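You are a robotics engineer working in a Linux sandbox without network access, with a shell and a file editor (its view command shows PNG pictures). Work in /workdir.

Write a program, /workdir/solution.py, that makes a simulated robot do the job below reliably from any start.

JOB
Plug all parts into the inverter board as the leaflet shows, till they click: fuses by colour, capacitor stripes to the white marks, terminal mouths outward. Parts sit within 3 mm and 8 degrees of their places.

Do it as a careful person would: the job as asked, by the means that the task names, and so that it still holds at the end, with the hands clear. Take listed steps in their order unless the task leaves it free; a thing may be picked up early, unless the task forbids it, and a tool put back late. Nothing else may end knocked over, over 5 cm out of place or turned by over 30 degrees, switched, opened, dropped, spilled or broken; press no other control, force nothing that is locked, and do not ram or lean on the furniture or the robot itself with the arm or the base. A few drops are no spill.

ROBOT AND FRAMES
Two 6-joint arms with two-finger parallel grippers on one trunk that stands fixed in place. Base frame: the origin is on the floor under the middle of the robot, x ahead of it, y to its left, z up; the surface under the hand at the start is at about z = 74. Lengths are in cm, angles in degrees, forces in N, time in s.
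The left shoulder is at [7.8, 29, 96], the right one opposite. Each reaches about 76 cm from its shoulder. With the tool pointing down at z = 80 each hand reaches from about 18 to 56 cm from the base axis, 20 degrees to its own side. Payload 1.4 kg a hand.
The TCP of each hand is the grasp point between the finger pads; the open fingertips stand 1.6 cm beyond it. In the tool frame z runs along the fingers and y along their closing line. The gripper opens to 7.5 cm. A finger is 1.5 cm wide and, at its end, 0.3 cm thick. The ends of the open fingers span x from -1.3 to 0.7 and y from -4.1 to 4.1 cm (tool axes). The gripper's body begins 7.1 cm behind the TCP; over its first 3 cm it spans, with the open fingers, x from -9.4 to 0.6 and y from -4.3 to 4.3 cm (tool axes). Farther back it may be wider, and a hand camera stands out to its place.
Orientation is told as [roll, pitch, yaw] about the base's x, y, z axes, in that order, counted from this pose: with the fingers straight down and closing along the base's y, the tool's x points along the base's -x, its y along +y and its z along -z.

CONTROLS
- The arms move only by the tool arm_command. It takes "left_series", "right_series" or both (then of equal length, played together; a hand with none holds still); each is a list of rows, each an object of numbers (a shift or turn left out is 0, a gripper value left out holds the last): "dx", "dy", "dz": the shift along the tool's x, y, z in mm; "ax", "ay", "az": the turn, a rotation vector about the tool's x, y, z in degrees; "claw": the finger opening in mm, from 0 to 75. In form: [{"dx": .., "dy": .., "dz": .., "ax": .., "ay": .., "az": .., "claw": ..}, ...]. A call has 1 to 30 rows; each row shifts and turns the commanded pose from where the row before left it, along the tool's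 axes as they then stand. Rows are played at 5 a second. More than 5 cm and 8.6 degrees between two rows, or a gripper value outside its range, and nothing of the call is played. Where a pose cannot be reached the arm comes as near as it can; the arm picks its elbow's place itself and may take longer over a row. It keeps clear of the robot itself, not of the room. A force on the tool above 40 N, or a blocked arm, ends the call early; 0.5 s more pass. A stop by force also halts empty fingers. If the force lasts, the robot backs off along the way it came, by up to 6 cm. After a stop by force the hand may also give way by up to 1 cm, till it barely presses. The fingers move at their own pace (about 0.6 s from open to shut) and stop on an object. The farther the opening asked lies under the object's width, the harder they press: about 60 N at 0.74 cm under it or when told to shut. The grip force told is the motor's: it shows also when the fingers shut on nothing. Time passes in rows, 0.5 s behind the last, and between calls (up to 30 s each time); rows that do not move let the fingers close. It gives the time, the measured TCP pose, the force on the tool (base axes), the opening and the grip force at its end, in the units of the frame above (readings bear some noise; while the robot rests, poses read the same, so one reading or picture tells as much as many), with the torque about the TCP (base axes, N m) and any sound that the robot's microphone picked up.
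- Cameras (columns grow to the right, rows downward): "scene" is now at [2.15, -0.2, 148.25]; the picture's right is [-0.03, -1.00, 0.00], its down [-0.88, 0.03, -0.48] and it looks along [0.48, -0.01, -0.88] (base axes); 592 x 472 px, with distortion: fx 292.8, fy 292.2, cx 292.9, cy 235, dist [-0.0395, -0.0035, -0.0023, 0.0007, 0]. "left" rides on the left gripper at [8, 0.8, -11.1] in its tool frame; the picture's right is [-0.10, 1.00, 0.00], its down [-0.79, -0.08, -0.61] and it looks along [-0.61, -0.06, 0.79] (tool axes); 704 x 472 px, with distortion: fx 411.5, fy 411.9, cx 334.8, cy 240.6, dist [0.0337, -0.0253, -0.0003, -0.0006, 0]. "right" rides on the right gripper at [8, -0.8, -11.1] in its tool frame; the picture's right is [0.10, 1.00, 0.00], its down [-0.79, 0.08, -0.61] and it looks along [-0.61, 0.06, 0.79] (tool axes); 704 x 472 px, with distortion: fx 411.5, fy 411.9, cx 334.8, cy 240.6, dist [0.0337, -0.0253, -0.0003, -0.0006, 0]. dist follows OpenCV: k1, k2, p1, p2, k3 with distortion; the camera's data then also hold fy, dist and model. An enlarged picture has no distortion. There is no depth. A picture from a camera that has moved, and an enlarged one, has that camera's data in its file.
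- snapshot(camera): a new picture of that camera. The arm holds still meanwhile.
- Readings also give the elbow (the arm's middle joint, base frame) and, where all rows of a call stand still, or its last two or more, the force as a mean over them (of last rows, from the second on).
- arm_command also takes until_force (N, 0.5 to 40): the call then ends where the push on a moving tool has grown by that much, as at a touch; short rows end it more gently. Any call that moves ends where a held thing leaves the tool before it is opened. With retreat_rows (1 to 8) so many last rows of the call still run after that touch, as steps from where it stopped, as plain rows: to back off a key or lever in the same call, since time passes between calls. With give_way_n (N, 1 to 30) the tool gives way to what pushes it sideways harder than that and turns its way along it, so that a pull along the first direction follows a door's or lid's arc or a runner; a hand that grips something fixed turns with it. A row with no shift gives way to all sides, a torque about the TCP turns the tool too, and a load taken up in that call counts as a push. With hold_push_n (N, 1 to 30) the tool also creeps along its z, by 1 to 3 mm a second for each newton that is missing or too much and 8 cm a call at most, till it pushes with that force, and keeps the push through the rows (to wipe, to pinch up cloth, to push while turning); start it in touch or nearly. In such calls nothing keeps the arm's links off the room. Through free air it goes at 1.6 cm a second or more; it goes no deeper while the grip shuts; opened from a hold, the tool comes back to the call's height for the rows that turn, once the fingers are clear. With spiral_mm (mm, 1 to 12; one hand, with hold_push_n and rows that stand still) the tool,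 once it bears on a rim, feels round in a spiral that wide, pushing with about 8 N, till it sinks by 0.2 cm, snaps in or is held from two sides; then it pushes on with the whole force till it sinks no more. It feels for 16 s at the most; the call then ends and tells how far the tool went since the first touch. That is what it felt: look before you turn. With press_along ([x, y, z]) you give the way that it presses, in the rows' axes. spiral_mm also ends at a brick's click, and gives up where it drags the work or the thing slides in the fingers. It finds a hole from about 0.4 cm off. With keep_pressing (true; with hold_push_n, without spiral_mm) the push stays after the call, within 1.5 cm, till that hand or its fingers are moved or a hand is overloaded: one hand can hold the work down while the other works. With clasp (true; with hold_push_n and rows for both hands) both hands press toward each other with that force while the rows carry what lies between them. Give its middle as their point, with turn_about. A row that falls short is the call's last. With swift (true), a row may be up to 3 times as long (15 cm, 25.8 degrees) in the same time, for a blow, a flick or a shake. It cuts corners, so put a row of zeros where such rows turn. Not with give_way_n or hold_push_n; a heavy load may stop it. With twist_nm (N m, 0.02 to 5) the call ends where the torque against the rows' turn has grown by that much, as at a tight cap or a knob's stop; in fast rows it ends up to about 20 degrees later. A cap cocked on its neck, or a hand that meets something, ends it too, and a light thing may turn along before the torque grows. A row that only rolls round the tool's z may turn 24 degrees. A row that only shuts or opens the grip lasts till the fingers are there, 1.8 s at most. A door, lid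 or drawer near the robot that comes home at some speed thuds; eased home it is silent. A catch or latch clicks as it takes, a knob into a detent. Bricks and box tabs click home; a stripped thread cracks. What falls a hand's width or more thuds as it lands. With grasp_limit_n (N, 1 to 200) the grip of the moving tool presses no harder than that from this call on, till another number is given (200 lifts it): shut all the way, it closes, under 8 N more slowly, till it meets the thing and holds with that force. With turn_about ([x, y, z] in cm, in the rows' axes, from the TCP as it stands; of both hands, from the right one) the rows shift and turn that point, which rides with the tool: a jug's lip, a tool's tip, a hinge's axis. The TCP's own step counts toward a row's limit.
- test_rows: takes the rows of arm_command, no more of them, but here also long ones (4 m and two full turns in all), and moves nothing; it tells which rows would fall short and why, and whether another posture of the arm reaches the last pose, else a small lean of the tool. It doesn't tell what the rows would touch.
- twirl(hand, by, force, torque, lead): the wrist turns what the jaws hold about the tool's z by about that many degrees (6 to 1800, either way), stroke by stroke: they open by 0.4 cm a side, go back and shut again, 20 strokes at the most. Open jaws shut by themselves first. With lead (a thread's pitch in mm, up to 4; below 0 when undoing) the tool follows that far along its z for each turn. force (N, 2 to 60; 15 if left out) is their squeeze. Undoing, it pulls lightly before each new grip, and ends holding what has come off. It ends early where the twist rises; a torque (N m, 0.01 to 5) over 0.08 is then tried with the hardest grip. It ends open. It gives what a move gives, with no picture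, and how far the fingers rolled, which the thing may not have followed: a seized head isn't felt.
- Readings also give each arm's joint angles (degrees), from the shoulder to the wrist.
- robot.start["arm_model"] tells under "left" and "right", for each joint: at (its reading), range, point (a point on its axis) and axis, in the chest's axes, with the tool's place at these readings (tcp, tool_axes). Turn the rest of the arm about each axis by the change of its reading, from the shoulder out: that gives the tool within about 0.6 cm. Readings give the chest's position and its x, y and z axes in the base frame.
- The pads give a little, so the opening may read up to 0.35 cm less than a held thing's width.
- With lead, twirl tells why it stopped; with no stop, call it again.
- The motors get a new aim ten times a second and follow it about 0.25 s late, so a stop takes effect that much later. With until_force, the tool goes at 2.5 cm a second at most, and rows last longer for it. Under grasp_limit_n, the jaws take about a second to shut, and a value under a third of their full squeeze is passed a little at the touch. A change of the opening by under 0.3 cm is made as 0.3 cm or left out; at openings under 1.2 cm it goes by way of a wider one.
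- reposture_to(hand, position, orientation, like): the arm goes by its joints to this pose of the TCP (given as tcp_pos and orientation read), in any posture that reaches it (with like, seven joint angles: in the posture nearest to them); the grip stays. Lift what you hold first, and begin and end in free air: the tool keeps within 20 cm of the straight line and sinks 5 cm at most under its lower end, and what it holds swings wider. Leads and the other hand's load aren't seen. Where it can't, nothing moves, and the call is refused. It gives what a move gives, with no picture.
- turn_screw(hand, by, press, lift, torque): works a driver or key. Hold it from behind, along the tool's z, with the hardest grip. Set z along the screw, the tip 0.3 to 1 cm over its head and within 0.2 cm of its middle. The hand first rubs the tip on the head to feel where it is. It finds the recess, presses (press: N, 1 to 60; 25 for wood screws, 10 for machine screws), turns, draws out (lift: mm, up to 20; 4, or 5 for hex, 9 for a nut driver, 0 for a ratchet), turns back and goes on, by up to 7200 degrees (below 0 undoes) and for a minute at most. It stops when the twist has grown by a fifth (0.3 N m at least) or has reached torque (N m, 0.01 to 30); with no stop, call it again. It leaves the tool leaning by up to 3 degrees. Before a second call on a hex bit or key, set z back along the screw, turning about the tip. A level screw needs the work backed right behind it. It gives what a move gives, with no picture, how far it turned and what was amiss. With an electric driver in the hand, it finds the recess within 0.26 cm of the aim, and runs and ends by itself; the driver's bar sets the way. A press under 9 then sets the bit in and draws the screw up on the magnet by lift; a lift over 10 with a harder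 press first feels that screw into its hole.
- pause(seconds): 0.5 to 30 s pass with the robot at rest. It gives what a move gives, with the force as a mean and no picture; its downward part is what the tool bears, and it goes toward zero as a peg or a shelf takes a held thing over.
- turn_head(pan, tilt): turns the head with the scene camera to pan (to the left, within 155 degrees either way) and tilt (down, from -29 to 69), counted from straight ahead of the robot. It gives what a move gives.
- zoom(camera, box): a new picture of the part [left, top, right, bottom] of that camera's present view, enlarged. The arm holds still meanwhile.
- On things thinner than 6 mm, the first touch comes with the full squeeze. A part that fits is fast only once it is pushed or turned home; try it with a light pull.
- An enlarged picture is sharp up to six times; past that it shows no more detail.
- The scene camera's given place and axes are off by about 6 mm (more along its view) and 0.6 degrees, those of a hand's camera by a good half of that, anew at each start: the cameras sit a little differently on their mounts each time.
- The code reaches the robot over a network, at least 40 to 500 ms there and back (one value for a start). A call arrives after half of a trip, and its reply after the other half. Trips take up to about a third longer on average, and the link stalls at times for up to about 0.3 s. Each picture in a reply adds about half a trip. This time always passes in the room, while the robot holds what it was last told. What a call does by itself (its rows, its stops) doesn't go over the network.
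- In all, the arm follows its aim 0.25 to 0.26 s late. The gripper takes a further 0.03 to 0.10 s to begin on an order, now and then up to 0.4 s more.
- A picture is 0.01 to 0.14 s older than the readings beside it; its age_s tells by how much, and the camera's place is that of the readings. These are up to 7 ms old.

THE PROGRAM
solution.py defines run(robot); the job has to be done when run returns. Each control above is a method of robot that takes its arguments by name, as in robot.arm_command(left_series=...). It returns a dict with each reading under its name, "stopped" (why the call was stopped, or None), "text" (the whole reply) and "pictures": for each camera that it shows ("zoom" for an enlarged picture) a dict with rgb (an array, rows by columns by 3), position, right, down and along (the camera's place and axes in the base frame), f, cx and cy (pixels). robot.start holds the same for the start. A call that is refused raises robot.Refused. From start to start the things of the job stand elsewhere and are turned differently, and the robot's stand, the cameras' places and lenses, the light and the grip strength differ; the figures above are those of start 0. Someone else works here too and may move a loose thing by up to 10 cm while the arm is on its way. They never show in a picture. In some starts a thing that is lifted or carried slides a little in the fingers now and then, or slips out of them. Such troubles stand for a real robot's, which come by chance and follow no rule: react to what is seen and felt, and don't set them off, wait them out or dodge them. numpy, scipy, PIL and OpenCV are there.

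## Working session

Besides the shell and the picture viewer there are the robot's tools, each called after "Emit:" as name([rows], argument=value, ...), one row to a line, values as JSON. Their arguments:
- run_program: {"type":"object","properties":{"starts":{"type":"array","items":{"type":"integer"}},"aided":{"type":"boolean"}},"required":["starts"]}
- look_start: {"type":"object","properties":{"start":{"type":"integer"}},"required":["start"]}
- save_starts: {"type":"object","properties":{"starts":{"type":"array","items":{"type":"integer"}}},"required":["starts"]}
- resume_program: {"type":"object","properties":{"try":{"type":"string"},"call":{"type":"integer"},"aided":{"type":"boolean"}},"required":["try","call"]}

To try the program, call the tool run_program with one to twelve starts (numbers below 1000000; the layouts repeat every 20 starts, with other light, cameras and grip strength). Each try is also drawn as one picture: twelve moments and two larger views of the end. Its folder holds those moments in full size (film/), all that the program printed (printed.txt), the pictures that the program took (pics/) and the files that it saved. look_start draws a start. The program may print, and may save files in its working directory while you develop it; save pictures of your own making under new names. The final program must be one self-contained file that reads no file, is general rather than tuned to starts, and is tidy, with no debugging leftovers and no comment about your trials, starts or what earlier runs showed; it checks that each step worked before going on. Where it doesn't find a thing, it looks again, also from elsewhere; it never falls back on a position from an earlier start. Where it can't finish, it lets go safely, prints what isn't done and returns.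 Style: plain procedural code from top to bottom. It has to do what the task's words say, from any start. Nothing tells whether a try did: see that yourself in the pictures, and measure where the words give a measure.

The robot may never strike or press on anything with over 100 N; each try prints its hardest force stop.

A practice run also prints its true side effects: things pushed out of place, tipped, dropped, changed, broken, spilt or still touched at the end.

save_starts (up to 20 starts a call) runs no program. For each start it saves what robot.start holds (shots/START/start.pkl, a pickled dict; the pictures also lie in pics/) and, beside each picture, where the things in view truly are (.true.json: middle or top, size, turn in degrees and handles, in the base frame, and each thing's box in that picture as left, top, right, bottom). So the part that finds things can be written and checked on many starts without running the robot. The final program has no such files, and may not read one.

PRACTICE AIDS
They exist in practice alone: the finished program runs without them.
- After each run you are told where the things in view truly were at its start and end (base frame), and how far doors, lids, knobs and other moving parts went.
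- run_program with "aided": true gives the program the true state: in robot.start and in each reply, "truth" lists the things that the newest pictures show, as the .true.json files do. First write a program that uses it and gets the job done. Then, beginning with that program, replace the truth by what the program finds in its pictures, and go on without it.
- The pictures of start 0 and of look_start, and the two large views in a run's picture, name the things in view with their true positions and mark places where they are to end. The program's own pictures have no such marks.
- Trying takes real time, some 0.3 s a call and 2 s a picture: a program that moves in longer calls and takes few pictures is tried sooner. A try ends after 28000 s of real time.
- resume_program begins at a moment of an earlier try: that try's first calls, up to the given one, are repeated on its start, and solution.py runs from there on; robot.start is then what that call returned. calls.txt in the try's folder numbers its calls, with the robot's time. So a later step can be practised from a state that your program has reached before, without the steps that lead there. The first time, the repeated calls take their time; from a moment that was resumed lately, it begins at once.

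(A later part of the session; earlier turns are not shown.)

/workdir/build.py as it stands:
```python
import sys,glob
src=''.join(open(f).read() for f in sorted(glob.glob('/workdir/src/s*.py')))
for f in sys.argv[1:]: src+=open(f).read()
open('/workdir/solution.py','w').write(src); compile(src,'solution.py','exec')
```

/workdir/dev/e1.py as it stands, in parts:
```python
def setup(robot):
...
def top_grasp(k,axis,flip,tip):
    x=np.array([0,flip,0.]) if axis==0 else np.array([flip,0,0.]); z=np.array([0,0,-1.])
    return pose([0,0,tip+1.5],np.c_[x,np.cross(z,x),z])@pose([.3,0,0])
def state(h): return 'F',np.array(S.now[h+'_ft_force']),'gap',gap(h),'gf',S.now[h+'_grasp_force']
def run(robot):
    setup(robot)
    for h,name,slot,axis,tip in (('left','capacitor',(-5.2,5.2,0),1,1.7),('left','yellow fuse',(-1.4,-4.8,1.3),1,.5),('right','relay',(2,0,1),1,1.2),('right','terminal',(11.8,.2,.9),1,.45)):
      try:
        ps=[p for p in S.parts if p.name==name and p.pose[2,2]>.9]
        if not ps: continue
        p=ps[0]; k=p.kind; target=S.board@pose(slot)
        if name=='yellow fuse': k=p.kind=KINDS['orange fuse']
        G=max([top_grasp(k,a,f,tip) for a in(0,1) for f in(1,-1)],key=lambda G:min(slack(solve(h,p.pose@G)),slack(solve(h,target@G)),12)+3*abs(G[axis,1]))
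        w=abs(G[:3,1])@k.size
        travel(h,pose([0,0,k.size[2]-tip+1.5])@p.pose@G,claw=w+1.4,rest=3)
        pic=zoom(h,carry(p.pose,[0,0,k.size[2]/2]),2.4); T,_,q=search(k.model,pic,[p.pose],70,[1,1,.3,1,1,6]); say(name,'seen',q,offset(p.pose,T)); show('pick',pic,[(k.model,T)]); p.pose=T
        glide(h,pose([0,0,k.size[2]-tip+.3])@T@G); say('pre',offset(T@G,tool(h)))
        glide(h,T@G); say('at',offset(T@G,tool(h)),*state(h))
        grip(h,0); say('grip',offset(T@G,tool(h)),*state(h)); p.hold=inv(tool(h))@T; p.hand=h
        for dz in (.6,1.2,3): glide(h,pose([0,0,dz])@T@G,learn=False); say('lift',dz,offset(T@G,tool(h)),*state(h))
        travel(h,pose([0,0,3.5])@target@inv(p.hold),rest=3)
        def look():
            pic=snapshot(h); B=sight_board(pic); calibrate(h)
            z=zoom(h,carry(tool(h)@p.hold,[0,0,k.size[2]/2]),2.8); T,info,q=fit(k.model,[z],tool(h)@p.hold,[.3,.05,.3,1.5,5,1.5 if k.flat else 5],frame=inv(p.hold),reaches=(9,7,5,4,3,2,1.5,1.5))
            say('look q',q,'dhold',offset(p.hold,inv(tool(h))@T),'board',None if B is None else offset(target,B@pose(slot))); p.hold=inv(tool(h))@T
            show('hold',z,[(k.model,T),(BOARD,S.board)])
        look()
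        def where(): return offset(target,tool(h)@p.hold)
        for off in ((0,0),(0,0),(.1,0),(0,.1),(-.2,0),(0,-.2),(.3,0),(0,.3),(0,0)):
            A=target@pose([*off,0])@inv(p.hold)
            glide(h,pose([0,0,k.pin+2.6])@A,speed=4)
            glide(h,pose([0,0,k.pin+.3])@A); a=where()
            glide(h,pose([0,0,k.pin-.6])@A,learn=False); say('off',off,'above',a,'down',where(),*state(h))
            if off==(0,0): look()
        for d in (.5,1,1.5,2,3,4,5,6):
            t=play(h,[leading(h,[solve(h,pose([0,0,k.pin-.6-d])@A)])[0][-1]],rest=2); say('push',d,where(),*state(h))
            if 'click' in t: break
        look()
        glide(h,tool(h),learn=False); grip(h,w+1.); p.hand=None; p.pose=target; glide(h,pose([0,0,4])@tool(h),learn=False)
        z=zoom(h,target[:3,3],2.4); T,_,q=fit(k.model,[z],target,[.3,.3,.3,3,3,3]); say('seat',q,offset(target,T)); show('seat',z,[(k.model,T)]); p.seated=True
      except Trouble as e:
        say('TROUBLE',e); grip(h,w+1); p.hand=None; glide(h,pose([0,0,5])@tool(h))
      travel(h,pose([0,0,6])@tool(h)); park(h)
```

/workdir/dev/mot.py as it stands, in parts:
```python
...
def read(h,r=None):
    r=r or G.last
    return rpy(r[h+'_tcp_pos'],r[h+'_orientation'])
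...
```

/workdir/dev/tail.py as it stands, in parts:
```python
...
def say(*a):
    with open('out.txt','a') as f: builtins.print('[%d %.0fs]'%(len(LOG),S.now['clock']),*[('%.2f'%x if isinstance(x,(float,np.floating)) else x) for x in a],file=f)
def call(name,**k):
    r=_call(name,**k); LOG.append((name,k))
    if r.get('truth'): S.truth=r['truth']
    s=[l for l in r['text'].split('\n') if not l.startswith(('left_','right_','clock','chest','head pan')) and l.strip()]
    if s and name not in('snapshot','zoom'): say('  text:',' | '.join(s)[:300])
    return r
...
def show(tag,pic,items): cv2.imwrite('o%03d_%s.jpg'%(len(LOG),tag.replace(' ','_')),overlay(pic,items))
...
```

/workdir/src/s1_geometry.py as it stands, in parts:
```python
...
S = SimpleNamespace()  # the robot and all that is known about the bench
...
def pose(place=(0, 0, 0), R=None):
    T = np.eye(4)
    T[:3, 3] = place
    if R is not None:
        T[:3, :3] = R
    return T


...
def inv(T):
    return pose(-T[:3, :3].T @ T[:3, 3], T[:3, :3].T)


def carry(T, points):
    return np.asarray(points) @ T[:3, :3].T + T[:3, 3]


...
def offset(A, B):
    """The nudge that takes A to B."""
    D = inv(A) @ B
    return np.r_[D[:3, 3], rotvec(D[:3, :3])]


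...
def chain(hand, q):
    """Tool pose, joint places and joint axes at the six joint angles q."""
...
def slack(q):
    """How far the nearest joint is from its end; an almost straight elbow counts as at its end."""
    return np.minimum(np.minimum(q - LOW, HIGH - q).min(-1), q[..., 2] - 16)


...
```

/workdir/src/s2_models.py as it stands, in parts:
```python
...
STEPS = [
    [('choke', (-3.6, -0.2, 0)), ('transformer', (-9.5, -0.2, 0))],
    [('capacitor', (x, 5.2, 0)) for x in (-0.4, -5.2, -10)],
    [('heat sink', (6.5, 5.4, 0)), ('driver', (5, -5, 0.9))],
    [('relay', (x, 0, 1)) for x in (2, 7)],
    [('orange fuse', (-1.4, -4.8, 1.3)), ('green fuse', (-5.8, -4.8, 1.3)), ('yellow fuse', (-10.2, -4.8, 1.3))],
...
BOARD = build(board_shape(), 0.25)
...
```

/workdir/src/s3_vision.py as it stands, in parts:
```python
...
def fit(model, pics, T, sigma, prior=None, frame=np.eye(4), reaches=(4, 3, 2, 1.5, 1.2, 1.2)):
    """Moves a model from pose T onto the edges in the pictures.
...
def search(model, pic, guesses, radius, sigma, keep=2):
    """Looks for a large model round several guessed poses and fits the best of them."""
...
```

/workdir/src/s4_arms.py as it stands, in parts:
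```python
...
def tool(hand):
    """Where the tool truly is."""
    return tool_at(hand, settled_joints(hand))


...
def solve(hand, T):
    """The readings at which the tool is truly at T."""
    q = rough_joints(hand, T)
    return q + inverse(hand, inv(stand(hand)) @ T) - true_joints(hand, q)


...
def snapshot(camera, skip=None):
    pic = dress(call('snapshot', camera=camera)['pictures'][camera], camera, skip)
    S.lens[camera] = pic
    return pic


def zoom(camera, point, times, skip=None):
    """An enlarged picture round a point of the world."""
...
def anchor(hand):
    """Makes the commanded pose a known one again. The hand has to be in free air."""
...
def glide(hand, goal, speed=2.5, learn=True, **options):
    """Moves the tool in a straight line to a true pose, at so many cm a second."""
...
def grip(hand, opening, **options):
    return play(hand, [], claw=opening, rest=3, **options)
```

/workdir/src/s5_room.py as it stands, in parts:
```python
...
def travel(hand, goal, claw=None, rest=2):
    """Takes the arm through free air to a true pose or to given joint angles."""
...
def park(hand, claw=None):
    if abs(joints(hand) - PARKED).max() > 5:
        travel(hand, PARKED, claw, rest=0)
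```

```bash
cd /workdir && cat src/s1_geometry.py src/s2_models.py
```

```text
"""Plugs all parts into the inverter board, in the leaflet's order.

Lengths are in cm and angles in degrees. A pose is a 4x4 matrix. The world frame is the base frame, made exact on
the board: all cameras and both arms are calibrated against it.
"""
import itertools
from types import SimpleNamespace

import cv2
import numpy as np
from scipy.spatial import ConvexHull
from scipy.spatial.transform import Rotation

S = SimpleNamespace()  # the robot and all that is known about the bench


class Trouble(Exception):
    """A step did not work out."""


# ---------------------------------------------------------------- geometry

def rot(vector):
    return cv2.Rodrigues(np.radians(np.array(vector, float)))[0]


def rotvec(R):
    return np.degrees(Rotation.from_matrix(R).as_rotvec())


def pose(place=(0, 0, 0), R=None):
    T = np.eye(4)
    T[:3, 3] = place
    if R is not None:
        T[:3, :3] = R
    return T


def turn(x=0, y=0, z=0):
    return pose(R=rot([x, y, z]))


def inv(T):
    return pose(-T[:3, :3].T @ T[:3, 3], T[:3, :3].T)


def carry(T, points):
    return np.asarray(points) @ T[:3, :3].T + T[:3, 3]


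def nudge(T, step):
    """T shifted and turned along its own axes."""
    return T @ pose(step[:3], rot(step[3:]))


def offset(A, B):
    """The nudge that takes A to B."""
    D = inv(A) @ B
    return np.r_[D[:3, 3], rotvec(D[:3, :3])]


def between(A, B, share):
    return nudge(A, offset(A, B) * share)


def norm(v):
    return np.linalg.norm(v, axis=-1)


def unit(v):
    return v / norm(v)[..., None]


def box(*spans):
    """Corners of a box; a span is a (low, high) pair or a centred width."""
    return np.array(list(itertools.product(*[(-s / 2, s / 2) if np.isscalar(s) else s for s in spans])), float)


def rod(rings, corners=24, arc=None):
    """Corners of a round body about z, from (radius, height) rings."""
    a = np.radians(np.arange(corners) * 360 / corners if arc is None else np.linspace(*arc, corners))
    return np.vstack([np.c_[r * np.cos(a), r * np.sin(a), np.full(corners, z)] for r, z in rings])


def planes(points):
    faces = ConvexHull(points).equations
    return faces[np.unique(faces.round(4) + 0., axis=0, return_index=True)[1]]


# ---------------------------------------------------------------- the arms

HANDS = ('left', 'right')
SIDE = {'left': 1, 'right': -1}
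OTHER = {'left': 'right', 'right': 'left'}
DOWN = np.diag([-1., 1, -1])
LOW = np.array([-148., -88, 10, -88, 12, -118])
HIGH = np.array([173., 118, 175, 88, 168, 118])


def chain(hand, q):
    """Tool pose, joint places and joint axes at the six joint angles q."""
    s = SIDE[hand]
    places = np.array([[6, 30 * s, 96], [8, 30 * s, 96], [8, 30 * s, 122.4], [32.5, 30 * s, 128.4],
                       [32.5, 30 * s, 121], [32.5, 30 * s, 121]])
    axes = np.array([[0., 0, -s], [0, 1, 0], [0, 1, 0], [0, 1, 0], [s, 0, 0], [0, 0, s]])
    T = np.eye(4)
    for j, angle in enumerate(q - np.array([0, 0, 90, 90, 90, 0])):
        R = rot(axes[j] * angle)
        link = pose(places[j] - R @ places[j], R)
        places[j], axes[j] = carry(T, places[j]), T[:3, :3] @ axes[j]
        T = T @ link
    return T @ pose([28.1, 30 * s, 104.37], DOWN), places, axes


def forward(hand, q):
    return chain(hand, q)[0]


def inverse(hand, T):
    """Joint angles for a tool pose, or for a stack of them. Out of reach, the elbow's angle is out of range."""
    s, x, z = SIDE[hand], T[..., :3, 0], T[..., :3, 2]
    wrist = T[..., :3, 3] - 16.63 * z - 4.4 * x - [6, 30 * s, 96]
    swing = np.arctan2(wrist[..., 1], wrist[..., 0])
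    cos, sin = np.cos(swing), np.sin(swing)
    pitch = np.arctan2(-z[..., 0] * cos - z[..., 1] * sin, -z[..., 2])
    out = np.hypot(wrist[..., 0], wrist[..., 1]) - 2 + 7.4 * np.sin(pitch)
    up = wrist[..., 2] + 7.4 * np.cos(pitch)
    upper, fore = 26.4, np.hypot(24.5, 6)
    c = (out ** 2 + up ** 2 - upper ** 2 - fore ** 2) / (2 * upper * fore)
    bend = np.arccos(np.clip(c, -1, 1))
    shoulder = np.arctan2(out, up) - np.arctan2(fore * np.sin(bend), upper + fore * np.cos(bend))
    elbow = np.where(c > 1, -c, bend + np.arctan2(6, 24.5))
    axis = np.stack([cos * np.cos(pitch), sin * np.cos(pitch), -np.sin(pitch)], -1)
    roll = np.arctan2(-(axis * T[..., :3, 1]).sum(-1), -(axis * x).sum(-1))
    lean = np.arcsin(np.clip(z[..., 1] * cos - z[..., 0] * sin, -1, 1))
    return np.degrees(np.stack([-s * swing, shoulder, elbow, np.pi + pitch - shoulder - elbow,
                                np.pi / 2 + s * lean, s * roll], -1))


def slack(q):
    """How far the nearest joint is from its end; an almost straight elbow counts as at its end."""
    return np.minimum(np.minimum(q - LOW, HIGH - q).min(-1), q[..., 2] - 16)


def joint_twists(hand, q, frame):
    """How a frame fixed to the tool is nudged by one degree of each joint (6 x 6)."""
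    tool, places, axes = chain(hand, q)
    T = tool @ frame
    return np.c_[np.radians(np.cross(axes, T[:3, 3] - places)) @ T[:3, :3], axes @ T[:3, :3]].T


# ---------------------------------------------------------------- shapes of the things

COLOURS = ['wood', 'foam', 'dark', 'grey', 'metal', 'white', 'blue', 'red', 'green', 'yellow', 'orange', 'copper']


def build(pieces, pitch=0.12):
    """Makes a model for the camera from convex pieces (corners, colour or None, weight of its edges).

    Edge rows: place, direction, the normals of both faces, weight. Skin rows: place, normal, colour, piece.
    """
    edges, skin, solids = [], [np.zeros((0, 8))], []
    rng = np.random.default_rng(0)
    for k, (corners, colour, weight) in enumerate(pieces):
        hull = ConvexHull(corners)
        normals = hull.equations[:, :3]
        if hull.volume / hull.area > 0.012:
            solids.append(planes(corners))
        for i, c in itertools.product(range(len(normals)), range(3)):
            j = hull.neighbors[i, c]
            a, b = corners[hull.simplices[i, c - 1]], corners[hull.simplices[i, c - 2]]
            if weight and j > i and normals[i] @ normals[j] < 0.9999 and norm(b - a) > 0.06:
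                n = max(1, int(norm(b - a) / pitch))
                edges.append(np.c_[a + (np.arange(n)[:, None] + 0.5) / n * (b - a),
                                   np.tile(np.r_[unit(b - a), normals[i], normals[j], weight], (n, 1))])
        if colour:
            faces = corners[hull.simplices]
            area = np.cumsum(norm(np.cross(faces[:, 1] - faces[:, 0], faces[:, 2] - faces[:, 0])) / 2)
            n = int(area[-1] * 10) + 1
            i = np.searchsorted(area, (np.arange(n) + 0.5) / n * area[-1])
            skin.append(np.c_[np.einsum('nk,nkd->nd', rng.dirichlet([1.6] * 3, n), faces[i]), normals[i],
                              np.tile([COLOURS.index(colour), k], (n, 1))])
    edges, skin = np.vstack(edges), np.vstack(skin)
    for k, piece in enumerate(pieces):
        faces = planes(piece[0])
        edges = edges[(edges[:, :3] @ faces[:, :3].T + faces[:, 3]).max(1) > -0.004]
        skin = skin[((skin[:, :3] @ faces[:, :3].T + faces[:, 3]).max(1) > 0.001) | (skin[:, 7] == k)]
    return SimpleNamespace(edges=edges, skin=skin, solids=solids, corners=np.vstack([p[0] for p in pieces]))


def print_at(z):
    return z - 0.01, z + 0.01


def disc(radius, z, corners=12):
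    return rod([(radius, h) for h in print_at(z)], corners)


def sector(radius, z, half):
    return np.vstack([rod([(radius, h) for h in print_at(z)], 9, (180 - half, 180 + half)),
                      [[0, 0, h] for h in print_at(z)]])


def pairs(x, y):
    return sorted({(a * x, b * y) for a in (-1, 1) for b in (-1, 1)})


def pins(places, length):
    return [(rod([(0.055, 0), (0.055, 0.12 - length), (0.02, -length)], 8) + [x, y, 0], None, 1) for x, y in places]


def blades(places, width, length):
    return [(box(width, 0.08, (-length, 0)) + [x, y, 0], None, 1) for x, y in places]


def capacitor_shape():
    return [(rod([(1.15, 0), (1.256, 0.106), (1.256, 3.894), (1.15, 4)]), 'blue', 1),
            (disc(1.06, 4, 24), 'dark', 1), (sector(1.06, 4.01, 66), 'white', 1),
            (rod([(1.27, 0.07), (1.27, 3.88)], 4, (158, 202)), 'white', 1)] + pins(pairs(0.5, 0), 0.7)


def relay_shape():
    return [(box(2.75, 2.02, (0, 0.54)), 'dark', 1),
            (box(2.73, 1.99, (0.54, 3.27)), 'grey', 1)] + blades(pairs(0.8, 0.5), 0.47, 0.8)


def fuse_shape(colour):
    return [(box(2.85, 0.68, (0, 1.84)), colour, 1),
            (box(2.9, 0.87, (1.84, 2.15)), colour, 1)] + blades(pairs(0.8, 0), 0.77, 1.1)


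def driver_shape():
    return [(box(4.4, 1.12, (0, 2.78)), 'red', 1)] + blades([(-0.73, 0)], 2.2, 0.73) + blades([(1.45, 0)], 0.68, 0.73)


def terminal_shape():
    ways = (-0.76, 0, 0.76)
    return ([(box(1.56, 2.35, (0, 1.85)), 'green', 1), (box((0.3, 0.78), 2.12, print_at(1.85)), 'dark', 1)]
            + [(box(print_at(0.78), 0.53, (0.47, 1.18)) + [0, y, 0], 'dark', 1) for y in ways]
            + [(disc(0.24, 1.85) + [-0.2, y, 0], 'metal', 1) for y in ways] + pins([(-0.3, y) for y in ways], 0.83))


def heat_sink_shape():
    fins = [(box(0.18, 2.36, (0.48, 3.38)) + [0.5525 * k, 0, 0], 'metal', 1 if abs(k) == 4 else 0.5)
            for k in range(-4, 5)]
    return [(box(4.6, 2.36, (0, 0.48)), 'metal', 1)] + fins + pins(pairs(1.6, 0), 0.8)


def transformer_shape():
    winding = np.vstack([box(x, y, (0.63, 2.34)) for x, y in ((2.24, 2.29), (2.06, 2.71), (1.64, 2.89))])
    return ([(box(3.6, 1.57, (0.04, 2.94)), 'dark', 1), (winding, 'yellow', 1),
             (box(1.53, 2.14, print_at(2.52)), 'yellow', 1)]
            + [(box(2.44, 2.97, z), 'dark', 1) for z in ((0.28, 0.63), (2.34, 2.52))]
            + [(box(3.39, 0.48, (0, 0.28)) + [0, y, 0], 'dark', 1) for y in (-1.11, 1.11)] + pins(pairs(1.1, 0.8), 0.8))


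def choke_shape():
    tube = np.radians([-90, -54, -18, 18, 54, 90])
    ring = rod(zip(1.12 + 0.41 * np.cos(tube), 0.41 * np.sin(tube)), 18)[:, [0, 2, 1]] + [0, 0, 1.95]
    return [(box(3.4, 1.53, (0, 0.39)), 'white', 1), (ring, 'copper', 0.4)] + pins(pairs(1.1, 0), 0.73)


def kind(shape, size, pin, flat=1, ways=2):
    """A kind of part. Its frame lies in the middle of the face that sits on the board, z up, x as on the board.

    size: the body; pin: length of the pins; flat: the axis that points up when it lies; ways: in how many ways it fits.
    """
    return SimpleNamespace(model=build(shape), size=np.array(size), pin=pin, flat=flat, ways=ways)


KINDS = {
    'choke': kind(choke_shape(), (3.4, 1.56, 3.5), 0.73),
    'transformer': kind(transformer_shape(), (3.6, 3.0, 2.95), 0.8),
    'capacitor': kind(capacitor_shape(), (2.5, 2.5, 4.0), 0.7, flat=0, ways=1),
    'driver': kind(driver_shape(), (4.4, 1.16, 2.8), 0.73, ways=1),
    'heat sink': kind(heat_sink_shape(), (4.6, 2.4, 3.4), 0.8),
    'relay': kind(relay_shape(), (2.78, 2.05, 3.3), 0.8),
    'yellow fuse': kind(fuse_shape('yellow'), (2.9, 0.86, 2.17), 1.1),
    'green fuse': kind(fuse_shape('green'), (2.9, 0.86, 2.17), 1.1),
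    'orange fuse': kind(fuse_shape('orange'), (2.9, 0.86, 2.17), 1.1),
    'terminal': kind(terminal_shape(), (1.58, 2.38, 1.87), 0.83, flat=0, ways=1),
}

# The leaflet's steps, in order. Places are in the board's frame: x along it toward the terminals, z up from its face.
STEPS = [
    [('choke', (-3.6, -0.2, 0)), ('transformer', (-9.5, -0.2, 0))],
    [('capacitor', (x, 5.2, 0)) for x in (-0.4, -5.2, -10)],
    [('heat sink', (6.5, 5.4, 0)), ('driver', (5, -5, 0.9))],
    [('relay', (x, 0, 1)) for x in (2, 7)],
    [('orange fuse', (-1.4, -4.8, 1.3)), ('green fuse', (-5.8, -4.8, 1.3)), ('yellow fuse', (-10.2, -4.8, 1.3))],
    [('terminal', (11.8, y, 0.9)) for y in (0.2, -4.8)],
]
SOCKETS = {'driver': (4.8, 1.2), 'relay': (3.2, 2.4), 'fuse': (3.4, 1.3), 'terminal': (2.0, 2.6)}
TABLE_Z, FOAM_Z, BOARD_Z = 74., 75.4, 75.8


def board_shape():
    """The board's outline, its sockets and the print round each place."""
    pieces = [box(27, 16, (-0.02, 0)), box(1.46, 13.95, (0, 0.27)) + [13.95, 0, 0],
              box(1.46, 13.95, (0, 0.27)) - [13.95, 0, 0]]
    frames = {'choke': (3.55, 1.76, 1.1, 0), 'transformer': (3.75, 3.15, 1.1, 0.8), 'heat sink': (4.76, 2.57, 1.6, 0)}
    for name, (x, y, z) in itertools.chain(*STEPS):
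        name = name.replace('heat sink', 'heat_sink').split()[-1].replace('_', ' ')
        marks = [box(*SOCKETS[name], (0, z))] if name in SOCKETS else []
        if name in frames:
            w, t, *pitch = frames[name]
            marks += [box(w + 0.13, t + 0.13, print_at(0)), box(w - 0.13, t - 0.13, print_at(0.008))]
            marks += [disc(r, h) + [a, b, 0] for a, b in pairs(*pitch) for r, h in ((0.29, 0.016), (0.11, 0.024))]
        elif name == 'capacitor':
            marks += [sector(1.82, 0, 55), disc(0.29, 0) + [0.5, 0, 0]]
            marks += [disc(0.11, 0.008) + [a, 0, 0] for a in (-0.5, 0.5)]
        elif name == 'fuse':
            marks += [box(3.26, 1.26, print_at(0)) - [0, 1.6, 0]]
            marks += [box(0.84, 0.16, print_at(z)) + [a, 0, 0] for a in (-0.8, 0.8)]
        elif name == 'relay':
            marks += [box(0.52, 0.16, print_at(z)) + [a, b, 0] for a, b in pairs(0.8, 0.5)]
        elif name == 'driver':
            marks += [box(span, 0.2, print_at(z)) for span in ((-1.82, 0.42), (1.08, 1.82))]
        else:
            marks += [disc(0.12, z) + [-0.3, b, 0] for b in (-0.76, 0, 0.76)]
        pieces += [mark + [x, y, 0] for mark in marks]
    return [(piece, None, 1) for piece in pieces]


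BOARD = build(board_shape(), 0.25)

# Sections through a finger in the tool frame, from its tip back: z, the span in x, the span in y from the gap's edge.
FINGER = [(1.5, (-0.73, 0.54), (-0.01, 0.26)), (-1.33, (-2.6, 0.68), (-0.01, 0.63)),
          (-4.0, (-4.2, 0.73), (0.12, 1.72)), (-7.1, (-8.0, 0.7), (0.33, 2.9))]


def finger_pieces(gap):
    cuts = [box(x, y, (z,)) + [0, gap / 2, 0] for z, x, y in FINGER]
    return [np.vstack(pair) * [1, s, 1] for s in (-1, 1) for pair in zip(cuts, cuts[1:])]


def hand_solids(gap):
    """What a hand hides from a camera, in the tool frame."""
    return [planes(p) for p in finger_pieces(gap) + [box((-9.4, 1.1), 11, (-10.3, -6.8)),
                                                     box((-7.6, -1.2), 6.4, (-21, -10.3))]]


def finger_model(gap):
    """The long edges and the tips of the fingers."""
    model = build([(piece, None, 1) for piece in finger_pieces(gap)])
    z, lengthwise = model.edges[:, 2], abs(model.edges[:, 5]) > 0.3
    model.edges = model.edges[(lengthwise & (z > -5.5)) | (z > 1.2)]
    return model
```

```bash
cd /workdir && grep -v "joints allow" runs/010_start2/out.txt | grep -E "seen|look|push|snap|seat|TROUBLE" | cut -c1-170 | head -70; ls runs/010_start2 | head -5; ls runs
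```

```text
[42 96s] capacitor seen 0.44 [ 0.45  1.11 -0.24  2.28 -1.06 -1.48]
[51 111s] look q 0.28 dhold [-0.01  0.01 -0.04  0.53  0.82  1.47] board [-0.03  0.03 -0.01 -0.14 -0.17 -0.02]
[56 118s] look q 0.29 dhold [ 0.02 -0.    0.04  0.19  0.25  0.22] board [ 0.07 -0.12 -0.04 -0.05 -0.01 -0.26]
[61 124s] look q 0.31 dhold [ 0.02 -0.03  0.02 -0.35 -0.09  0.73] board [ 0.09 -0.15 -0.14 -0.11  0.02 -0.26]
[84 165s] look q 0.30 dhold [0.   0.   0.02 0.16 0.2  1.09] board [-0.15  0.09  0.    0.03 -0.02  0.06]
[85 167s] push 0.50 [-0.09 -0.34  0.81  0.41 -0.2  -3.4 ] F [ 5.7 -3.4  8.8] gap 2.36 gf 55.80
[86 168s] push 1 [-0.04 -0.38  0.78  0.39 -0.18 -3.47] F [-0.4  1.   8.4] gap 2.36 gf 55.80
[87 169s] push 1.50 [-0.09 -0.34  0.76  0.65 -0.37 -3.41] F [ 4.3 -3.1 11.9] gap 2.36 gf 56.20
[88 171s] push 2 [ 0.3   0.02  0.76  1.31 -0.81 -3.54] F [-7.   6.8  7.9] gap 2.36 gf 56.30
[89 172s] push 3 [ 0.26 -0.03  0.71  1.27 -1.24 -3.5 ] F [ 1.6  0.4 14.3] gap 2.36 gf 55.90
[90 173s] push 4 [ 0.28 -0.06  0.67  1.29 -1.26 -3.43] F [ 3.8 -0.1 18.3] gap 2.36 gf 56.00
[91 174s] push 5 [ 0.31 -0.07  0.6   1.29 -1.27 -3.46] F [ 1.3  1.  20.2] gap 2.36 gf 55.80
[92 176s] push 6 [ 0.33 -0.08  0.56  1.3  -1.4  -3.45] F [ 0.5  2.6 23.7] gap 2.36 gf 55.70
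[94 176s] look q 0.35 dhold [ 0.1  -0.08  0.02 -1.1  -1.07  1.14] board [-0.05 -0.04 -0.28 -0.1   0.16 -0.01]
[98 183s] seat 0.35 [ 0.08 -0.03  0.21  0.89  1.04 -0.39]
[102 195s] yellow fuse seen 0.28 [ 0.19  0.73  0.51  2.21 -0.67 -0.82]
[111 210s] look q 0.32 dhold [-0.03 -0.   -0.02  0.68  0.49 -0.32] board [-0.07 -0.07  0.01 -0.18 -0.06  0.04]
[116 217s] look q 0.34 dhold [ 0.01  0.05 -0.06  1.58 -0.14 -0.06] board [-0.03  0.06 -0.   -0.26 -0.03  0.13]
[121 224s] look q 0.34 dhold [-0.02  0.02  0.02  0.63  0.17  0.05] board [-0.18 -0.25 -0.02 -0.01  0.08  0.1 ]
[144 267s] look q 0.35 dhold [ 0.   -0.01  0.06  0.64  0.03 -0.12] board [-0.02  0.    0.34  0.6  -0.63 -0.03]
[145 269s] push 0.50 [ 0.58  0.34  0.65  1.99 -1.4  -0.37] F [-1.   0.7  3.8] gap 2.79 gf 56.00
[146 271s] push 1 [ 0.52  0.42  0.67  1.71 -1.65 -0.11] F [-0.2 -0.5  4.6] gap 2.79 gf 55.90
[147 272s] push 1.50 [ 0.49  0.39  0.57  1.75 -1.45 -0.19] F [-0.7  0.2  6.2] gap 2.79 gf 56.40
[148 273s] push 2 [ 0.5   0.38  0.54  1.77 -1.43 -0.22] F [-0.8  0.1  7. ] gap 2.79 gf 56.00
[149 275s] push 3 [ 0.72  0.63  0.67  2.4  -2.22 -0.05] F [ 1.6 -1.6 10.3] gap 2.79 gf 56.00
[150 276s] push 4 [ 0.72  0.62  0.54  2.4  -2.24 -0.15] F [-2.9  4.  16.7] gap 2.79 gf 56.00
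[151 277s] push 5 [ 0.69  0.57  0.51  2.61 -2.47 -0.07] F [ 2.3 -0.8 21.1] gap 2.79 gf 55.90
[152 278s] push 6 [ 0.71  0.59  0.47  2.58 -2.4  -0.08] F [-1.4  4.2 23.3] gap 2.79 gf 56.20
[154 278s] look q 0.32 dhold [-0.01  0.02 -0.02  0.    0.3   0.11] board [-0.   -0.07 -0.26 -0.14  0.33 -0.09]
[158 286s] seat 0.26 [0.02 0.06 0.04 1.34 0.21 0.02]
[162 299s] terminal seen 0.61 [ 0.46  0.7  -0.27  0.98 -2.89 -1.27]
[171 313s] look q 0.50 dhold [ 0.03 -0.05 -0.05 -0.36 -0.87  0.33] board [-0.03 -0.   -0.    0.09 -0.2   0.01]
[176 319s] look q 0.49 dhold [-0.09 -0.01 -0.02 -0.18  2.16  0.05] board [-0.09  0.04 -0.04  0.11 -0.11  0.11]
[181 326s] look q 0.50 dhold [-0.   -0.01 -0.   -0.03  0.01  0.22] board [ 0.02  0.01 -0.06  0.02 -0.14 -0.11]
[204 367s] look q 0.50 dhold [-0.    0.    0.    0.11  0.02  0.03] board [ 0.08  0.03 -0.02  0.08 -0.17 -0.03]
[205 369s] push 0.50 [ 0.05 -0.    0.56  0.   -0.09  0.09] F [-0.4 -1.1  6.9] gap 2.29 gf 55.60
[206 370s] push 1 [ 0.03 -0.01  0.45  0.1  -0.12  0.16] F [ 0.5  0.6 10.7] gap 2.29 gf 56.10
[207 371s] push 1.50 [ 0.   -0.02  0.29  0.12  0.07  0.11] F [-1.3 -0.1 10.5] gap 2.29 gf 56.00
[208 373s] push 2 [ 0.06 -0.01  0.22  0.29 -0.29  0.22] F [-1.4  0.4 13.5] gap 2.29 gf 56.00
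[209 374s] push 3 [ 0.05  0.02 -0.3   0.19 -0.45  0.18] F [-2.6  0.3 17.9] gap 2.29 gf 55.70
[210 375s] push 4 [-0.01 -0.03 -0.37  0.15 -0.56  0.45] F [-5.2  0.6 22.7] gap 2.29 gf 55.80
[211 376s] push 5 [-0.02 -0.02 -0.48  0.14 -0.64  0.4 ] F [-6.9  1.5 27.5] gap 2.29 gf 56.70
[212 378s] push 6 [ 0.06 -0.18 -0.89 -0.34 -0.84  0.27] F [-5.6  2.  32.3] gap 2.29 gf 55.70
[214 378s] look q 0.47 dhold [-0.   -0.    0.    0.02  0.11 -0.03] board None
[218 385s] seat 0.41 [-0.02 -0.    0.18 -0.57  0.96  0.47]
calls.txt
film
film.png
o042_pick.jpg
o051_hold.jpg
002_start1
003_start0
004_start0
004_start20
004_start40
004_start60
005_start0
005_start11
005_start13
005_start14
005_start3
005_start4
005_start6
005_start7
005_start8
005_start9
006_start0
006_start4
007_start0
007_start1
007_start2
007_start20
008_start0
008_start1
009_start0
009_start1
010_start0
010_start2
```

```bash
cd /workdir && ls runs/010_start2 | grep -v pkl | tr '\n' ' '; ls runs/010_start2/film; python3 -c "
import json,glob
d=json.load(open(glob.glob('shots/2/pics/*scene.true.json')[0]))
for q in (d if isinstance(d,list) else d['things']): print(q)
" | cut -c1-260
```

```text
calls.txt film film.png o042_pick.jpg o051_hold.jpg o056_hold.jpg o061_hold.jpg o084_hold.jpg o094_hold.jpg o098_seat.jpg o102_pick.jpg o111_hold.jpg o116_hold.jpg o121_hold.jpg o144_hold.jpg o154_hold.jpg o158_seat.jpg o162_pick.jpg o171_hold.jpg o176_hold.jpg o181_hold.jpg o204_hold.jpg o214_hold.jpg o218_seat.jpg out.txt pics printed.txt solution.py 00_0s.png
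01_13s.png
02_34s.png
03_62s.png
04_92s.png
05_118s.png
06_140s.png
07_176s.png
08_227s.png
09_283s.png
10_332s.png
11_391s.png
{'name': 'smoothing capacitor', 'centre': [60.5, 14.2, 75.2], 'size': [2.5, 2.5, 4.7], 'yaw': -82.0, 'tilt': 90, 'foot_top_z': [74.0, 76.5]}
{'name': 'smoothing capacitor', 'centre': [36.9, 11.8, 77.0], 'size': [2.5, 2.5, 4.7], 'yaw': -90.0, 'tilt': 0, 'foot_top_z': [74.7, 79.4], 'box': [222, 218, 234, 230]}
{'name': 'smoothing capacitor', 'centre': [44.1, 11.8, 77.0], 'size': [2.5, 2.5, 4.7], 'yaw': -90.0, 'tilt': 0, 'foot_top_z': [74.7, 79.4], 'box': [220, 196, 231, 210]}
{'name': 'heat sink', 'centre': [58.8, -30.4, 75.2], 'size': [4.6, 2.4, 4.2], 'yaw': 80.0, 'tilt': 90, 'foot_top_z': [74.0, 76.4]}
{'name': 'drive transformer', 'centre': [29.4, -10.0, 75.5], 'size': [3.6, 3.0, 3.7], 'yaw': -174.0, 'tilt': 90, 'foot_top_z': [74.0, 77.0], 'box': [297, 229, 312, 245]}
{'name': 'ring choke', 'centre': [33.3, 24.6, 74.8], 'size': [3.4, 1.6, 4.2], 'yaw': 78.0, 'tilt': 91, 'foot_top_z': [73.9, 75.6], 'box': [181, 240, 194, 253]}
{'name': 'changeover relay', 'centre': [56.5, 4.8, 75.0], 'size': [2.8, 2.1, 4.1], 'yaw': 75.0, 'tilt': 90, 'foot_top_z': [74.0, 76.1], 'box': [240, 165, 250, 178]}
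{'name': 'changeover relay', 'centre': [54.0, -19.6, 75.0], 'size': [2.8, 2.1, 4.1], 'yaw': -93.0, 'tilt': 90, 'foot_top_z': [74.0, 76.1], 'box': [313, 161, 322, 173]}
{'name': 'blade fuse', 'centre': [29.7, 18.6, 75.9], 'size': [2.9, 0.9, 3.3], 'yaw': -90.0, 'tilt': 0, 'foot_top_z': [74.3, 77.6], 'box': [201, 248, 213, 255]}
{'name': 'blade fuse', 'centre': [53.9, 26.8, 74.4], 'size': [2.9, 0.9, 3.3], 'yaw': 126.0, 'tilt': 87, 'foot_top_z': [73.8, 74.9]}
{'name': 'blade fuse', 'centre': [25.7, 4.7, 74.4], 'size': [2.9, 0.9, 3.3], 'yaw': 62.0, 'tilt': 87, 'foot_top_z': [73.8, 74.9], 'box': [252, 252, 264, 265]}
{'name': 'driver module', 'centre': [55.7, -6.0, 74.6], 'size': [4.4, 1.2, 3.5], 'yaw': 87.0, 'tilt': 90, 'foot_top_z': [74.0, 75.2], 'box': [270, 164, 283, 174]}
{'name': 'terminal plug', 'centre': [43.2, -37.8, 75.9], 'size': [1.6, 2.4, 2.7], 'yaw': -93.0, 'tilt': 0, 'foot_top_z': [74.6, 77.3], 'box': [376, 177, 384, 187]}
{'name': 'terminal plug', 'centre': [28.8, -36.9, 75.9], 'size': [1.6, 2.4, 2.7], 'yaw': -93.0, 'tilt': 0, 'foot_top_z': [74.6, 77.3], 'box': [388, 217, 396, 226]}
{'name': 'parts holder', 'centre': [40.5, 15.2, 74.7], 'size': [12.4, 28.0, 1.4], 'yaw': -90.0, 'tilt': 0, 'foot_top_z': [74.0, 75.4], 'box': [197, 178, 243, 266]}
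{'name': 'parts holder', 'centre': [39.8, -34.1, 74.7], 'size': [12.4, 28.0, 1.4], 'yaw': -93.0, 'tilt': 0, 'foot_top_z': [74.0, 75.4], 'box': [343, 157, 403, 238]}
```

View /workdir/runs/010_start2/film.png

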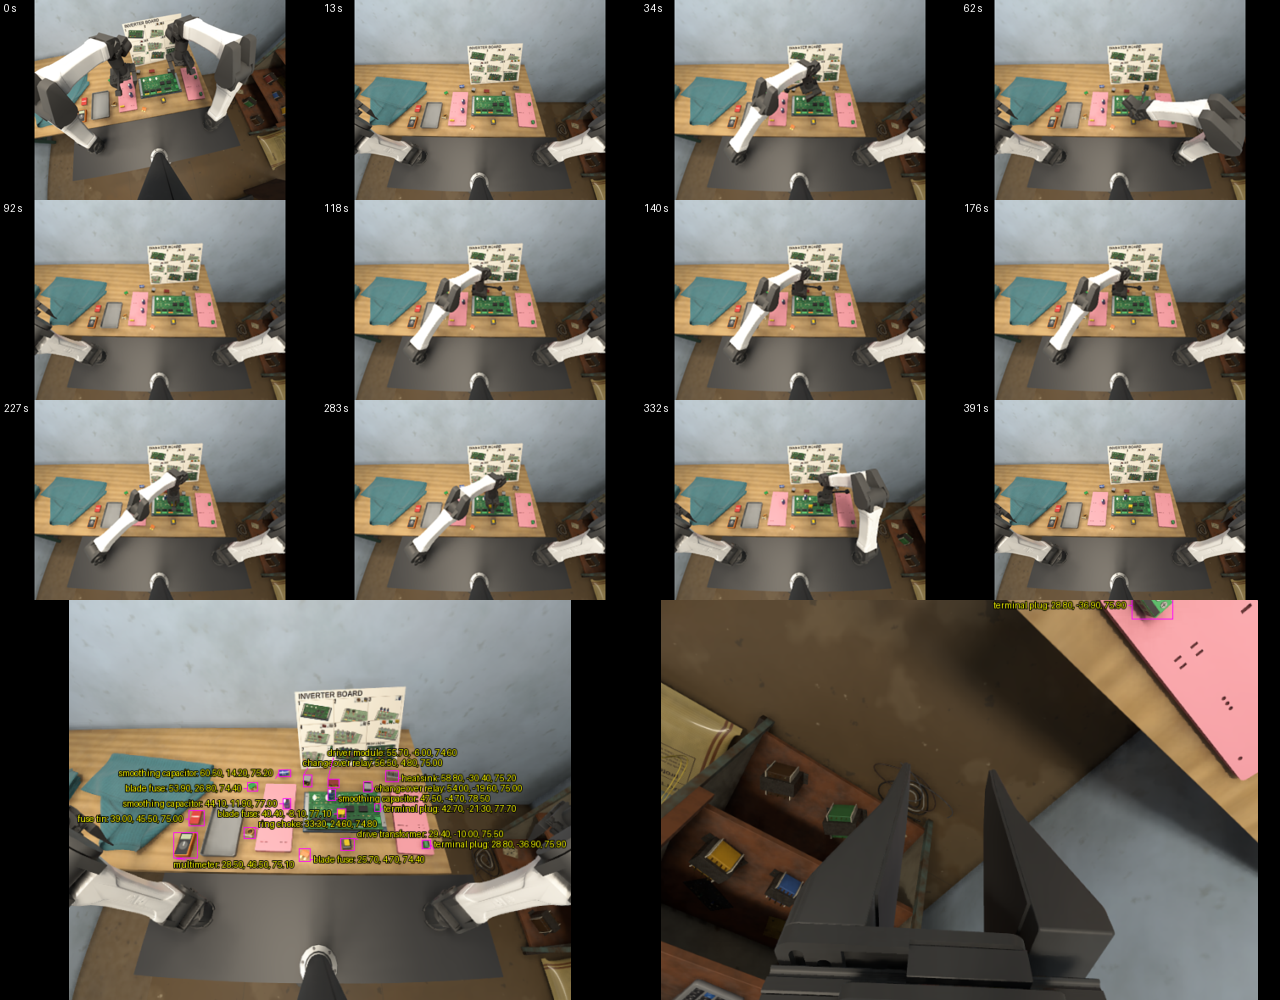

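```bash
cd /workdir && sed -i 's/TABLE_Z, FOAM_Z, BOARD_Z = 74., 75.4, 75.8/TABLE_Z, FOAM_Z, BOARD_Z = 74., 75.4, 76.2/' src/s2_models.py && python3 - <<'E'
s=open('dev/tail.py').read()
s=s.replace("and l.strip()]","and l.strip() and 'joints allow' not in l]")
s=s.replace("[:300])","[:500])")
open('dev/tail.py','w').write(s)
e=open('dev/e1.py').read()
head=e[:e.index('def run(robot):')]
open('dev/e2.py','w').write(head+'''
def run(robot):
    setup(robot)
    for name,slot in itertools.chain(*STEPS):
      ps=[p for p in S.parts if p.name.split()[-1]==name.split()[-1] and p.pose[2,2]>.9 and not p.seated]
      if not ps: continue
      p=ps[0]; k=p.kind; target=S.board@pose(slot); tip=max(.45,k.size[2]-2.1)
      h='left' if p.pose[1,3]>S.board[1,3] else 'right'
      try:
        G=max([top_grasp(k,a,f,tip) for a in(0,1) for f in(1,-1)],key=lambda G:min(slack(solve(h,p.pose@G)),slack(solve(h,target@G)),slack(solve(h,pose([0,0,3.5])@target@G)),12)+5*abs(G[1,1]))
        if slack(solve(h,target@G))<1: say(name,'unreachable'); continue
        w=abs(G[:3,1])@k.size
        travel(h,pose([0,0,k.size[2]-tip+1.5])@p.pose@G,claw=w+1.4,rest=3)
        pic=zoom(h,carry(p.pose,[0,0,k.size[2]/2]),2.4); T,_,q=search(k.model,pic,[p.pose],70,[1,1,.15,1,1,6]); say('==',h,name,'seen',q,offset(p.pose,T)); show('pick',pic,[(k.model,T)]); p.pose=T
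        glide(h,T@G); say('at',offset(T@G,tool(h)))
        grip(h,0); p.hold=inv(tool(h))@T; p.hand=h; p.hold[1,3]=0
        glide(h,pose([0,0,3])@T@G,learn=False)
        travel(h,pose([0,0,k.pin+2.2])@target@inv(p.hold),rest=3)
        def look():
            pic=snapshot(h); B,_,qb=fit(BOARD,[pic],S.board,[0.5] * 3 + [1] * 3, reaches=(7, 5, 4, 3, 2, 1.5, 1.2, 1.2))
            z=zoom(h,carry(tool(h)@p.hold,[0,0,k.size[2]/2]),2.8); T,info,q=fit(k.model,[z],tool(h)@p.hold,[.3,.05,.2,1.5,5,1.5],frame=inv(p.hold),reaches=(9,7,5,4,3,2,1.5,1.5))
            say('look q',q,qb,'dhold',offset(p.hold,inv(tool(h))@T)[:3],'board',offset(target,B@pose(slot))[:3],'part',offset(B@pose(slot),T)); p.hold=inv(tool(h))@T
            show('hold',z,[(k.model,T),(BOARD,B)]); return B@pose(slot)
        t2=look()
        def where(): return offset(t2,tool(h)@p.hold)
        A=t2@inv(p.hold)
        glide(h,pose([0,0,k.pin+.15])@A); say('above',where(),*state(h)[:2])
        for n in range(3):
            r=call('arm_command',**{h+'_series':[{'dx':0.}]*3},hold_push_n=25,spiral_mm=4,press_along=(inv(tool(h))@t2)[:3,2].__neg__().tolist()); say('spiral',where(),*state(h)[:2],r['stopped'])
            look()
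            if 'snap' in r['text'].split('heard')[-1]: break
        grip(h,w+1.); p.hand=None; p.pose=target; call('arm_command',**{h+'_series':[{'dz':-15.}]*4}); say('up',where()); anchor(h)
        p.seated=True
      except Trouble as e:
        say('TROUBLE',e); grip(h,w+1); p.hand=None; glide(h,pose([0,0,5])@tool(h))
      travel(h,pose([0,0,3])@tool(h)); park(h)
''')
E
python3 build.py dev/tail.py dev/e2.py
```

```text
(no output)
```

Emit:
run_program(starts=[0,2,3], aided=true)

```text
start 0: the program ran to its end; ended at 434 s after 131 calls; force stops 0; side effects: none; picture: runs/011_start0/film.png
truly, at the start (base frame, cm): smoothing capacitor middle [55.0, 34.1, 75.2], turned -141.0 degrees; smoothing capacitor middle [33.4, 14.5, 77.0], turned -91.0 degrees; smoothing capacitor middle [40.6, 14.3, 77.0], turned -91.0 degrees; heat sink middle [60.8, -27.9, 75.2], turned 28.0 degrees; drive transformer middle [71.3, -32.7, 75.5], turned -133.0 degrees; ring choke middle [56.0, 12.3, 74.8], turned -39.0 degrees; changeover relay middle [58.8, -15.0, 75.0], turned -89.0 degrees; changeover relay middle [34.6, -32.2, 76.6], turned -94.0 degrees; blade fuse middle [26.3, 27.7, 74.4], turned 128.0 degrees; blade fuse middle [49.1, 32.9, 74.4], turned -65.0 degrees; blade fuse middle [26.2, 14.6, 75.9], turned -91.0 degrees; driver module middle [54.3, -7.4, 74.6], turned -89.0 degrees; terminal plug middle [41.8, -32.6, 75.9], turned -94.0 degrees; terminal plug middle [24.6, -10.0, 74.8], turned -144.0 degrees; parts holder middle [37.1, 17.8, 74.7], turned -91.0 degrees; parts holder middle [38.4, -29.0, 74.7], turned -94.0 degrees
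truly, at the end (base frame, cm): smoothing capacitor middle [55.0, 34.1, 75.2], turned -141.0 degrees; smoothing capacitor middle [61.7, 7.2, 75.2], turned 162.0 degrees; smoothing capacitor middle [40.6, 14.2, 77.0], turned -91.0 degrees; heat sink middle [60.8, -27.9, 75.2], turned 28.0 degrees; drive transformer middle [71.3, -32.7, 75.5], turned -133.0 degrees; ring choke middle [56.1, 12.6, 74.8], turned -39.0 degrees; changeover relay middle [58.8, -15.0, 75.0], turned -89.0 degrees; changeover relay middle [42.8, -6.4, 79.3], turned -89.0 degrees; blade fuse middle [26.3, 27.7, 74.4], turned 128.0 degrees; blade fuse middle [49.1, 32.9, 74.4], turned -65.0 degrees; blade fuse middle [36.1, -3.3, 77.8], turned -96.0 degrees; driver module middle [54.3, -7.4, 74.6], turned -89.0 degrees; terminal plug middle [43.2, -21.4, 74.8], turned -154.0 degrees; terminal plug middle [24.6, -10.0, 74.8], turned -144.0 degrees; multimeter middle [28.5, 51.5, 75.1], turned -90.0 degrees; fuse tin middle [39.0, 50.5, 75.0], turned -90.0 degrees

start 2: the program ran to its end; ended at 340 s after 109 calls; force stops 0; side effects: none; picture: runs/011_start2/film.png
truly, at the start (base frame, cm): smoothing capacitor middle [60.5, 14.2, 75.2], turned -82.0 degrees; smoothing capacitor middle [36.9, 11.8, 77.0], turned -90.0 degrees; smoothing capacitor middle [44.1, 11.8, 77.0], turned -90.0 degrees; heat sink middle [58.8, -30.4, 75.2], turned 80.0 degrees; drive transformer middle [29.4, -10.0, 75.5], turned -174.0 degrees; ring choke middle [33.3, 24.6, 74.8], turned 78.0 degrees; changeover relay middle [56.5, 4.8, 75.0], turned 75.0 degrees; changeover relay middle [54.0, -19.6, 75.0], turned -93.0 degrees; blade fuse middle [29.7, 18.6, 75.9], turned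 -90.0 degrees; blade fuse middle [53.9, 26.8, 74.4], turned 126.0 degrees; blade fuse middle [25.7, 4.7, 74.4], turned 62.0 degrees; driver module middle [55.7, -6.0, 74.6], turned 87.0 degrees; terminal plug middle [43.2, -37.8, 75.9], turned -93.0 degrees; terminal plug middle [28.8, -36.9, 75.9], turned -93.0 degrees; parts holder middle [40.5, 15.2, 74.7], turned -90.0 degrees; parts holder middle [39.8, -34.1, 74.7], turned -93.0 degrees
truly, at the end (base frame, cm): smoothing capacitor middle [60.5, 14.2, 75.2], turned -82.0 degrees; smoothing capacitor middle [36.9, 11.8, 77.0], turned -90.0 degrees; smoothing capacitor middle [44.1, 11.8, 77.0], turned -90.0 degrees; heat sink middle [58.8, -30.4, 75.2], turned 80.0 degrees; drive transformer middle [29.4, -10.0, 75.5], turned -174.0 degrees; ring choke middle [33.3, 24.6, 74.8], turned 78.0 degrees; changeover relay middle [56.5, 4.8, 75.0], turned 75.0 degrees; changeover relay middle [54.0, -19.6, 75.0], turned -93.0 degrees; blade fuse middle [29.7, 18.6, 75.9], turned -90.0 degrees; blade fuse middle [53.9, 26.8, 74.4], turned 126.0 degrees; blade fuse middle [25.7, 4.7, 74.4], turned 62.0 degrees; driver module middle [55.7, -6.0, 74.6], turned 87.0 degrees; terminal plug middle [47.5, -27.1, 75.2], turned 58.0 degrees; terminal plug middle [38.1, -23.0, 77.3], turned 90.0 degrees; multimeter middle [28.5, 46.5, 75.1], turned -90.0 degrees; fuse tin middle [39.0, 45.5, 75.0], turned -90.0 degrees

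start 3: the program ran to its end; ended at 524 s after 165 calls; force stops 0; side effects: none; picture: runs/011_start3/film.png
truly, at the start (base frame, cm): smoothing capacitor middle [51.3, 28.6, 77.0], turned -90.0 degrees; smoothing capacitor middle [30.9, 15.3, 75.2], turned 156.0 degrees; smoothing capacitor middle [44.1, 21.8, 77.0], turned -90.0 degrees; heat sink middle [55.5, -10.1, 75.2], turned 71.0 degrees; drive transformer middle [73.2, -25.2, 75.5], turned -169.0 degrees; ring choke middle [28.5, 1.6, 74.8], turned 37.0 degrees; changeover relay middle [57.8, -19.4, 75.0], turned -110.0 degrees; changeover relay middle [30.1, -11.3, 75.0], turned -144.0 degrees; blade fuse middle [29.7, 28.6, 75.9], turned -90.0 degrees; blade fuse middle [36.6, 35.5, 74.4], turned 57.0 degrees; blade fuse middle [25.6, 14.1, 74.4], turned -137.0 degrees; driver module middle [34.5, -20.7, 76.4], turned -85.0 degrees; terminal plug middle [42.3, -26.9, 75.9], turned -85.0 degrees; terminal plug middle [28.0, -28.2, 75.9], turned -85.0 degrees; parts holder middle [40.5, 25.2, 74.7], turned -90.0 degrees; parts holder middle [38.4, -23.8, 74.7], turned -85.0 degrees
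truly, at the end (base frame, cm): smoothing capacitor middle [43.8, 5.5, 77.5], turned -90.0 degrees; smoothing capacitor middle [30.9, 15.3, 75.2], turned 156.0 degrees; smoothing capacitor middle [47.7, 10.5, 77.9], turned -90.0 degrees; heat sink middle [55.5, -10.1, 75.2], turned 71.0 degrees; drive transformer middle [73.2, -25.2, 75.5], turned -169.0 degrees; ring choke middle [28.5, 1.6, 74.8], turned 37.0 degrees; changeover relay middle [57.8, -19.4, 75.0], turned -110.0 degrees; changeover relay middle [30.1, -11.3, 75.0], turned -144.0 degrees; blade fuse middle [29.9, 28.7, 75.9], turned -90.0 degrees; blade fuse middle [36.6, 35.5, 74.4], turned 57.0 degrees; blade fuse middle [25.6, 14.1, 74.4], turned -137.0 degrees; driver module middle [37.8, -4.6, 78.8], turned -90.0 degrees; terminal plug middle [42.7, -11.3, 77.7], turned -90.0 degrees; terminal plug middle [37.8, -12.9, 77.7], turned 90.0 degrees; multimeter middle [28.5, 56.5, 75.1], turned -90.0 degrees; tray middle [34.5, 44.0, 75.1], turned -90.0 degrees
```

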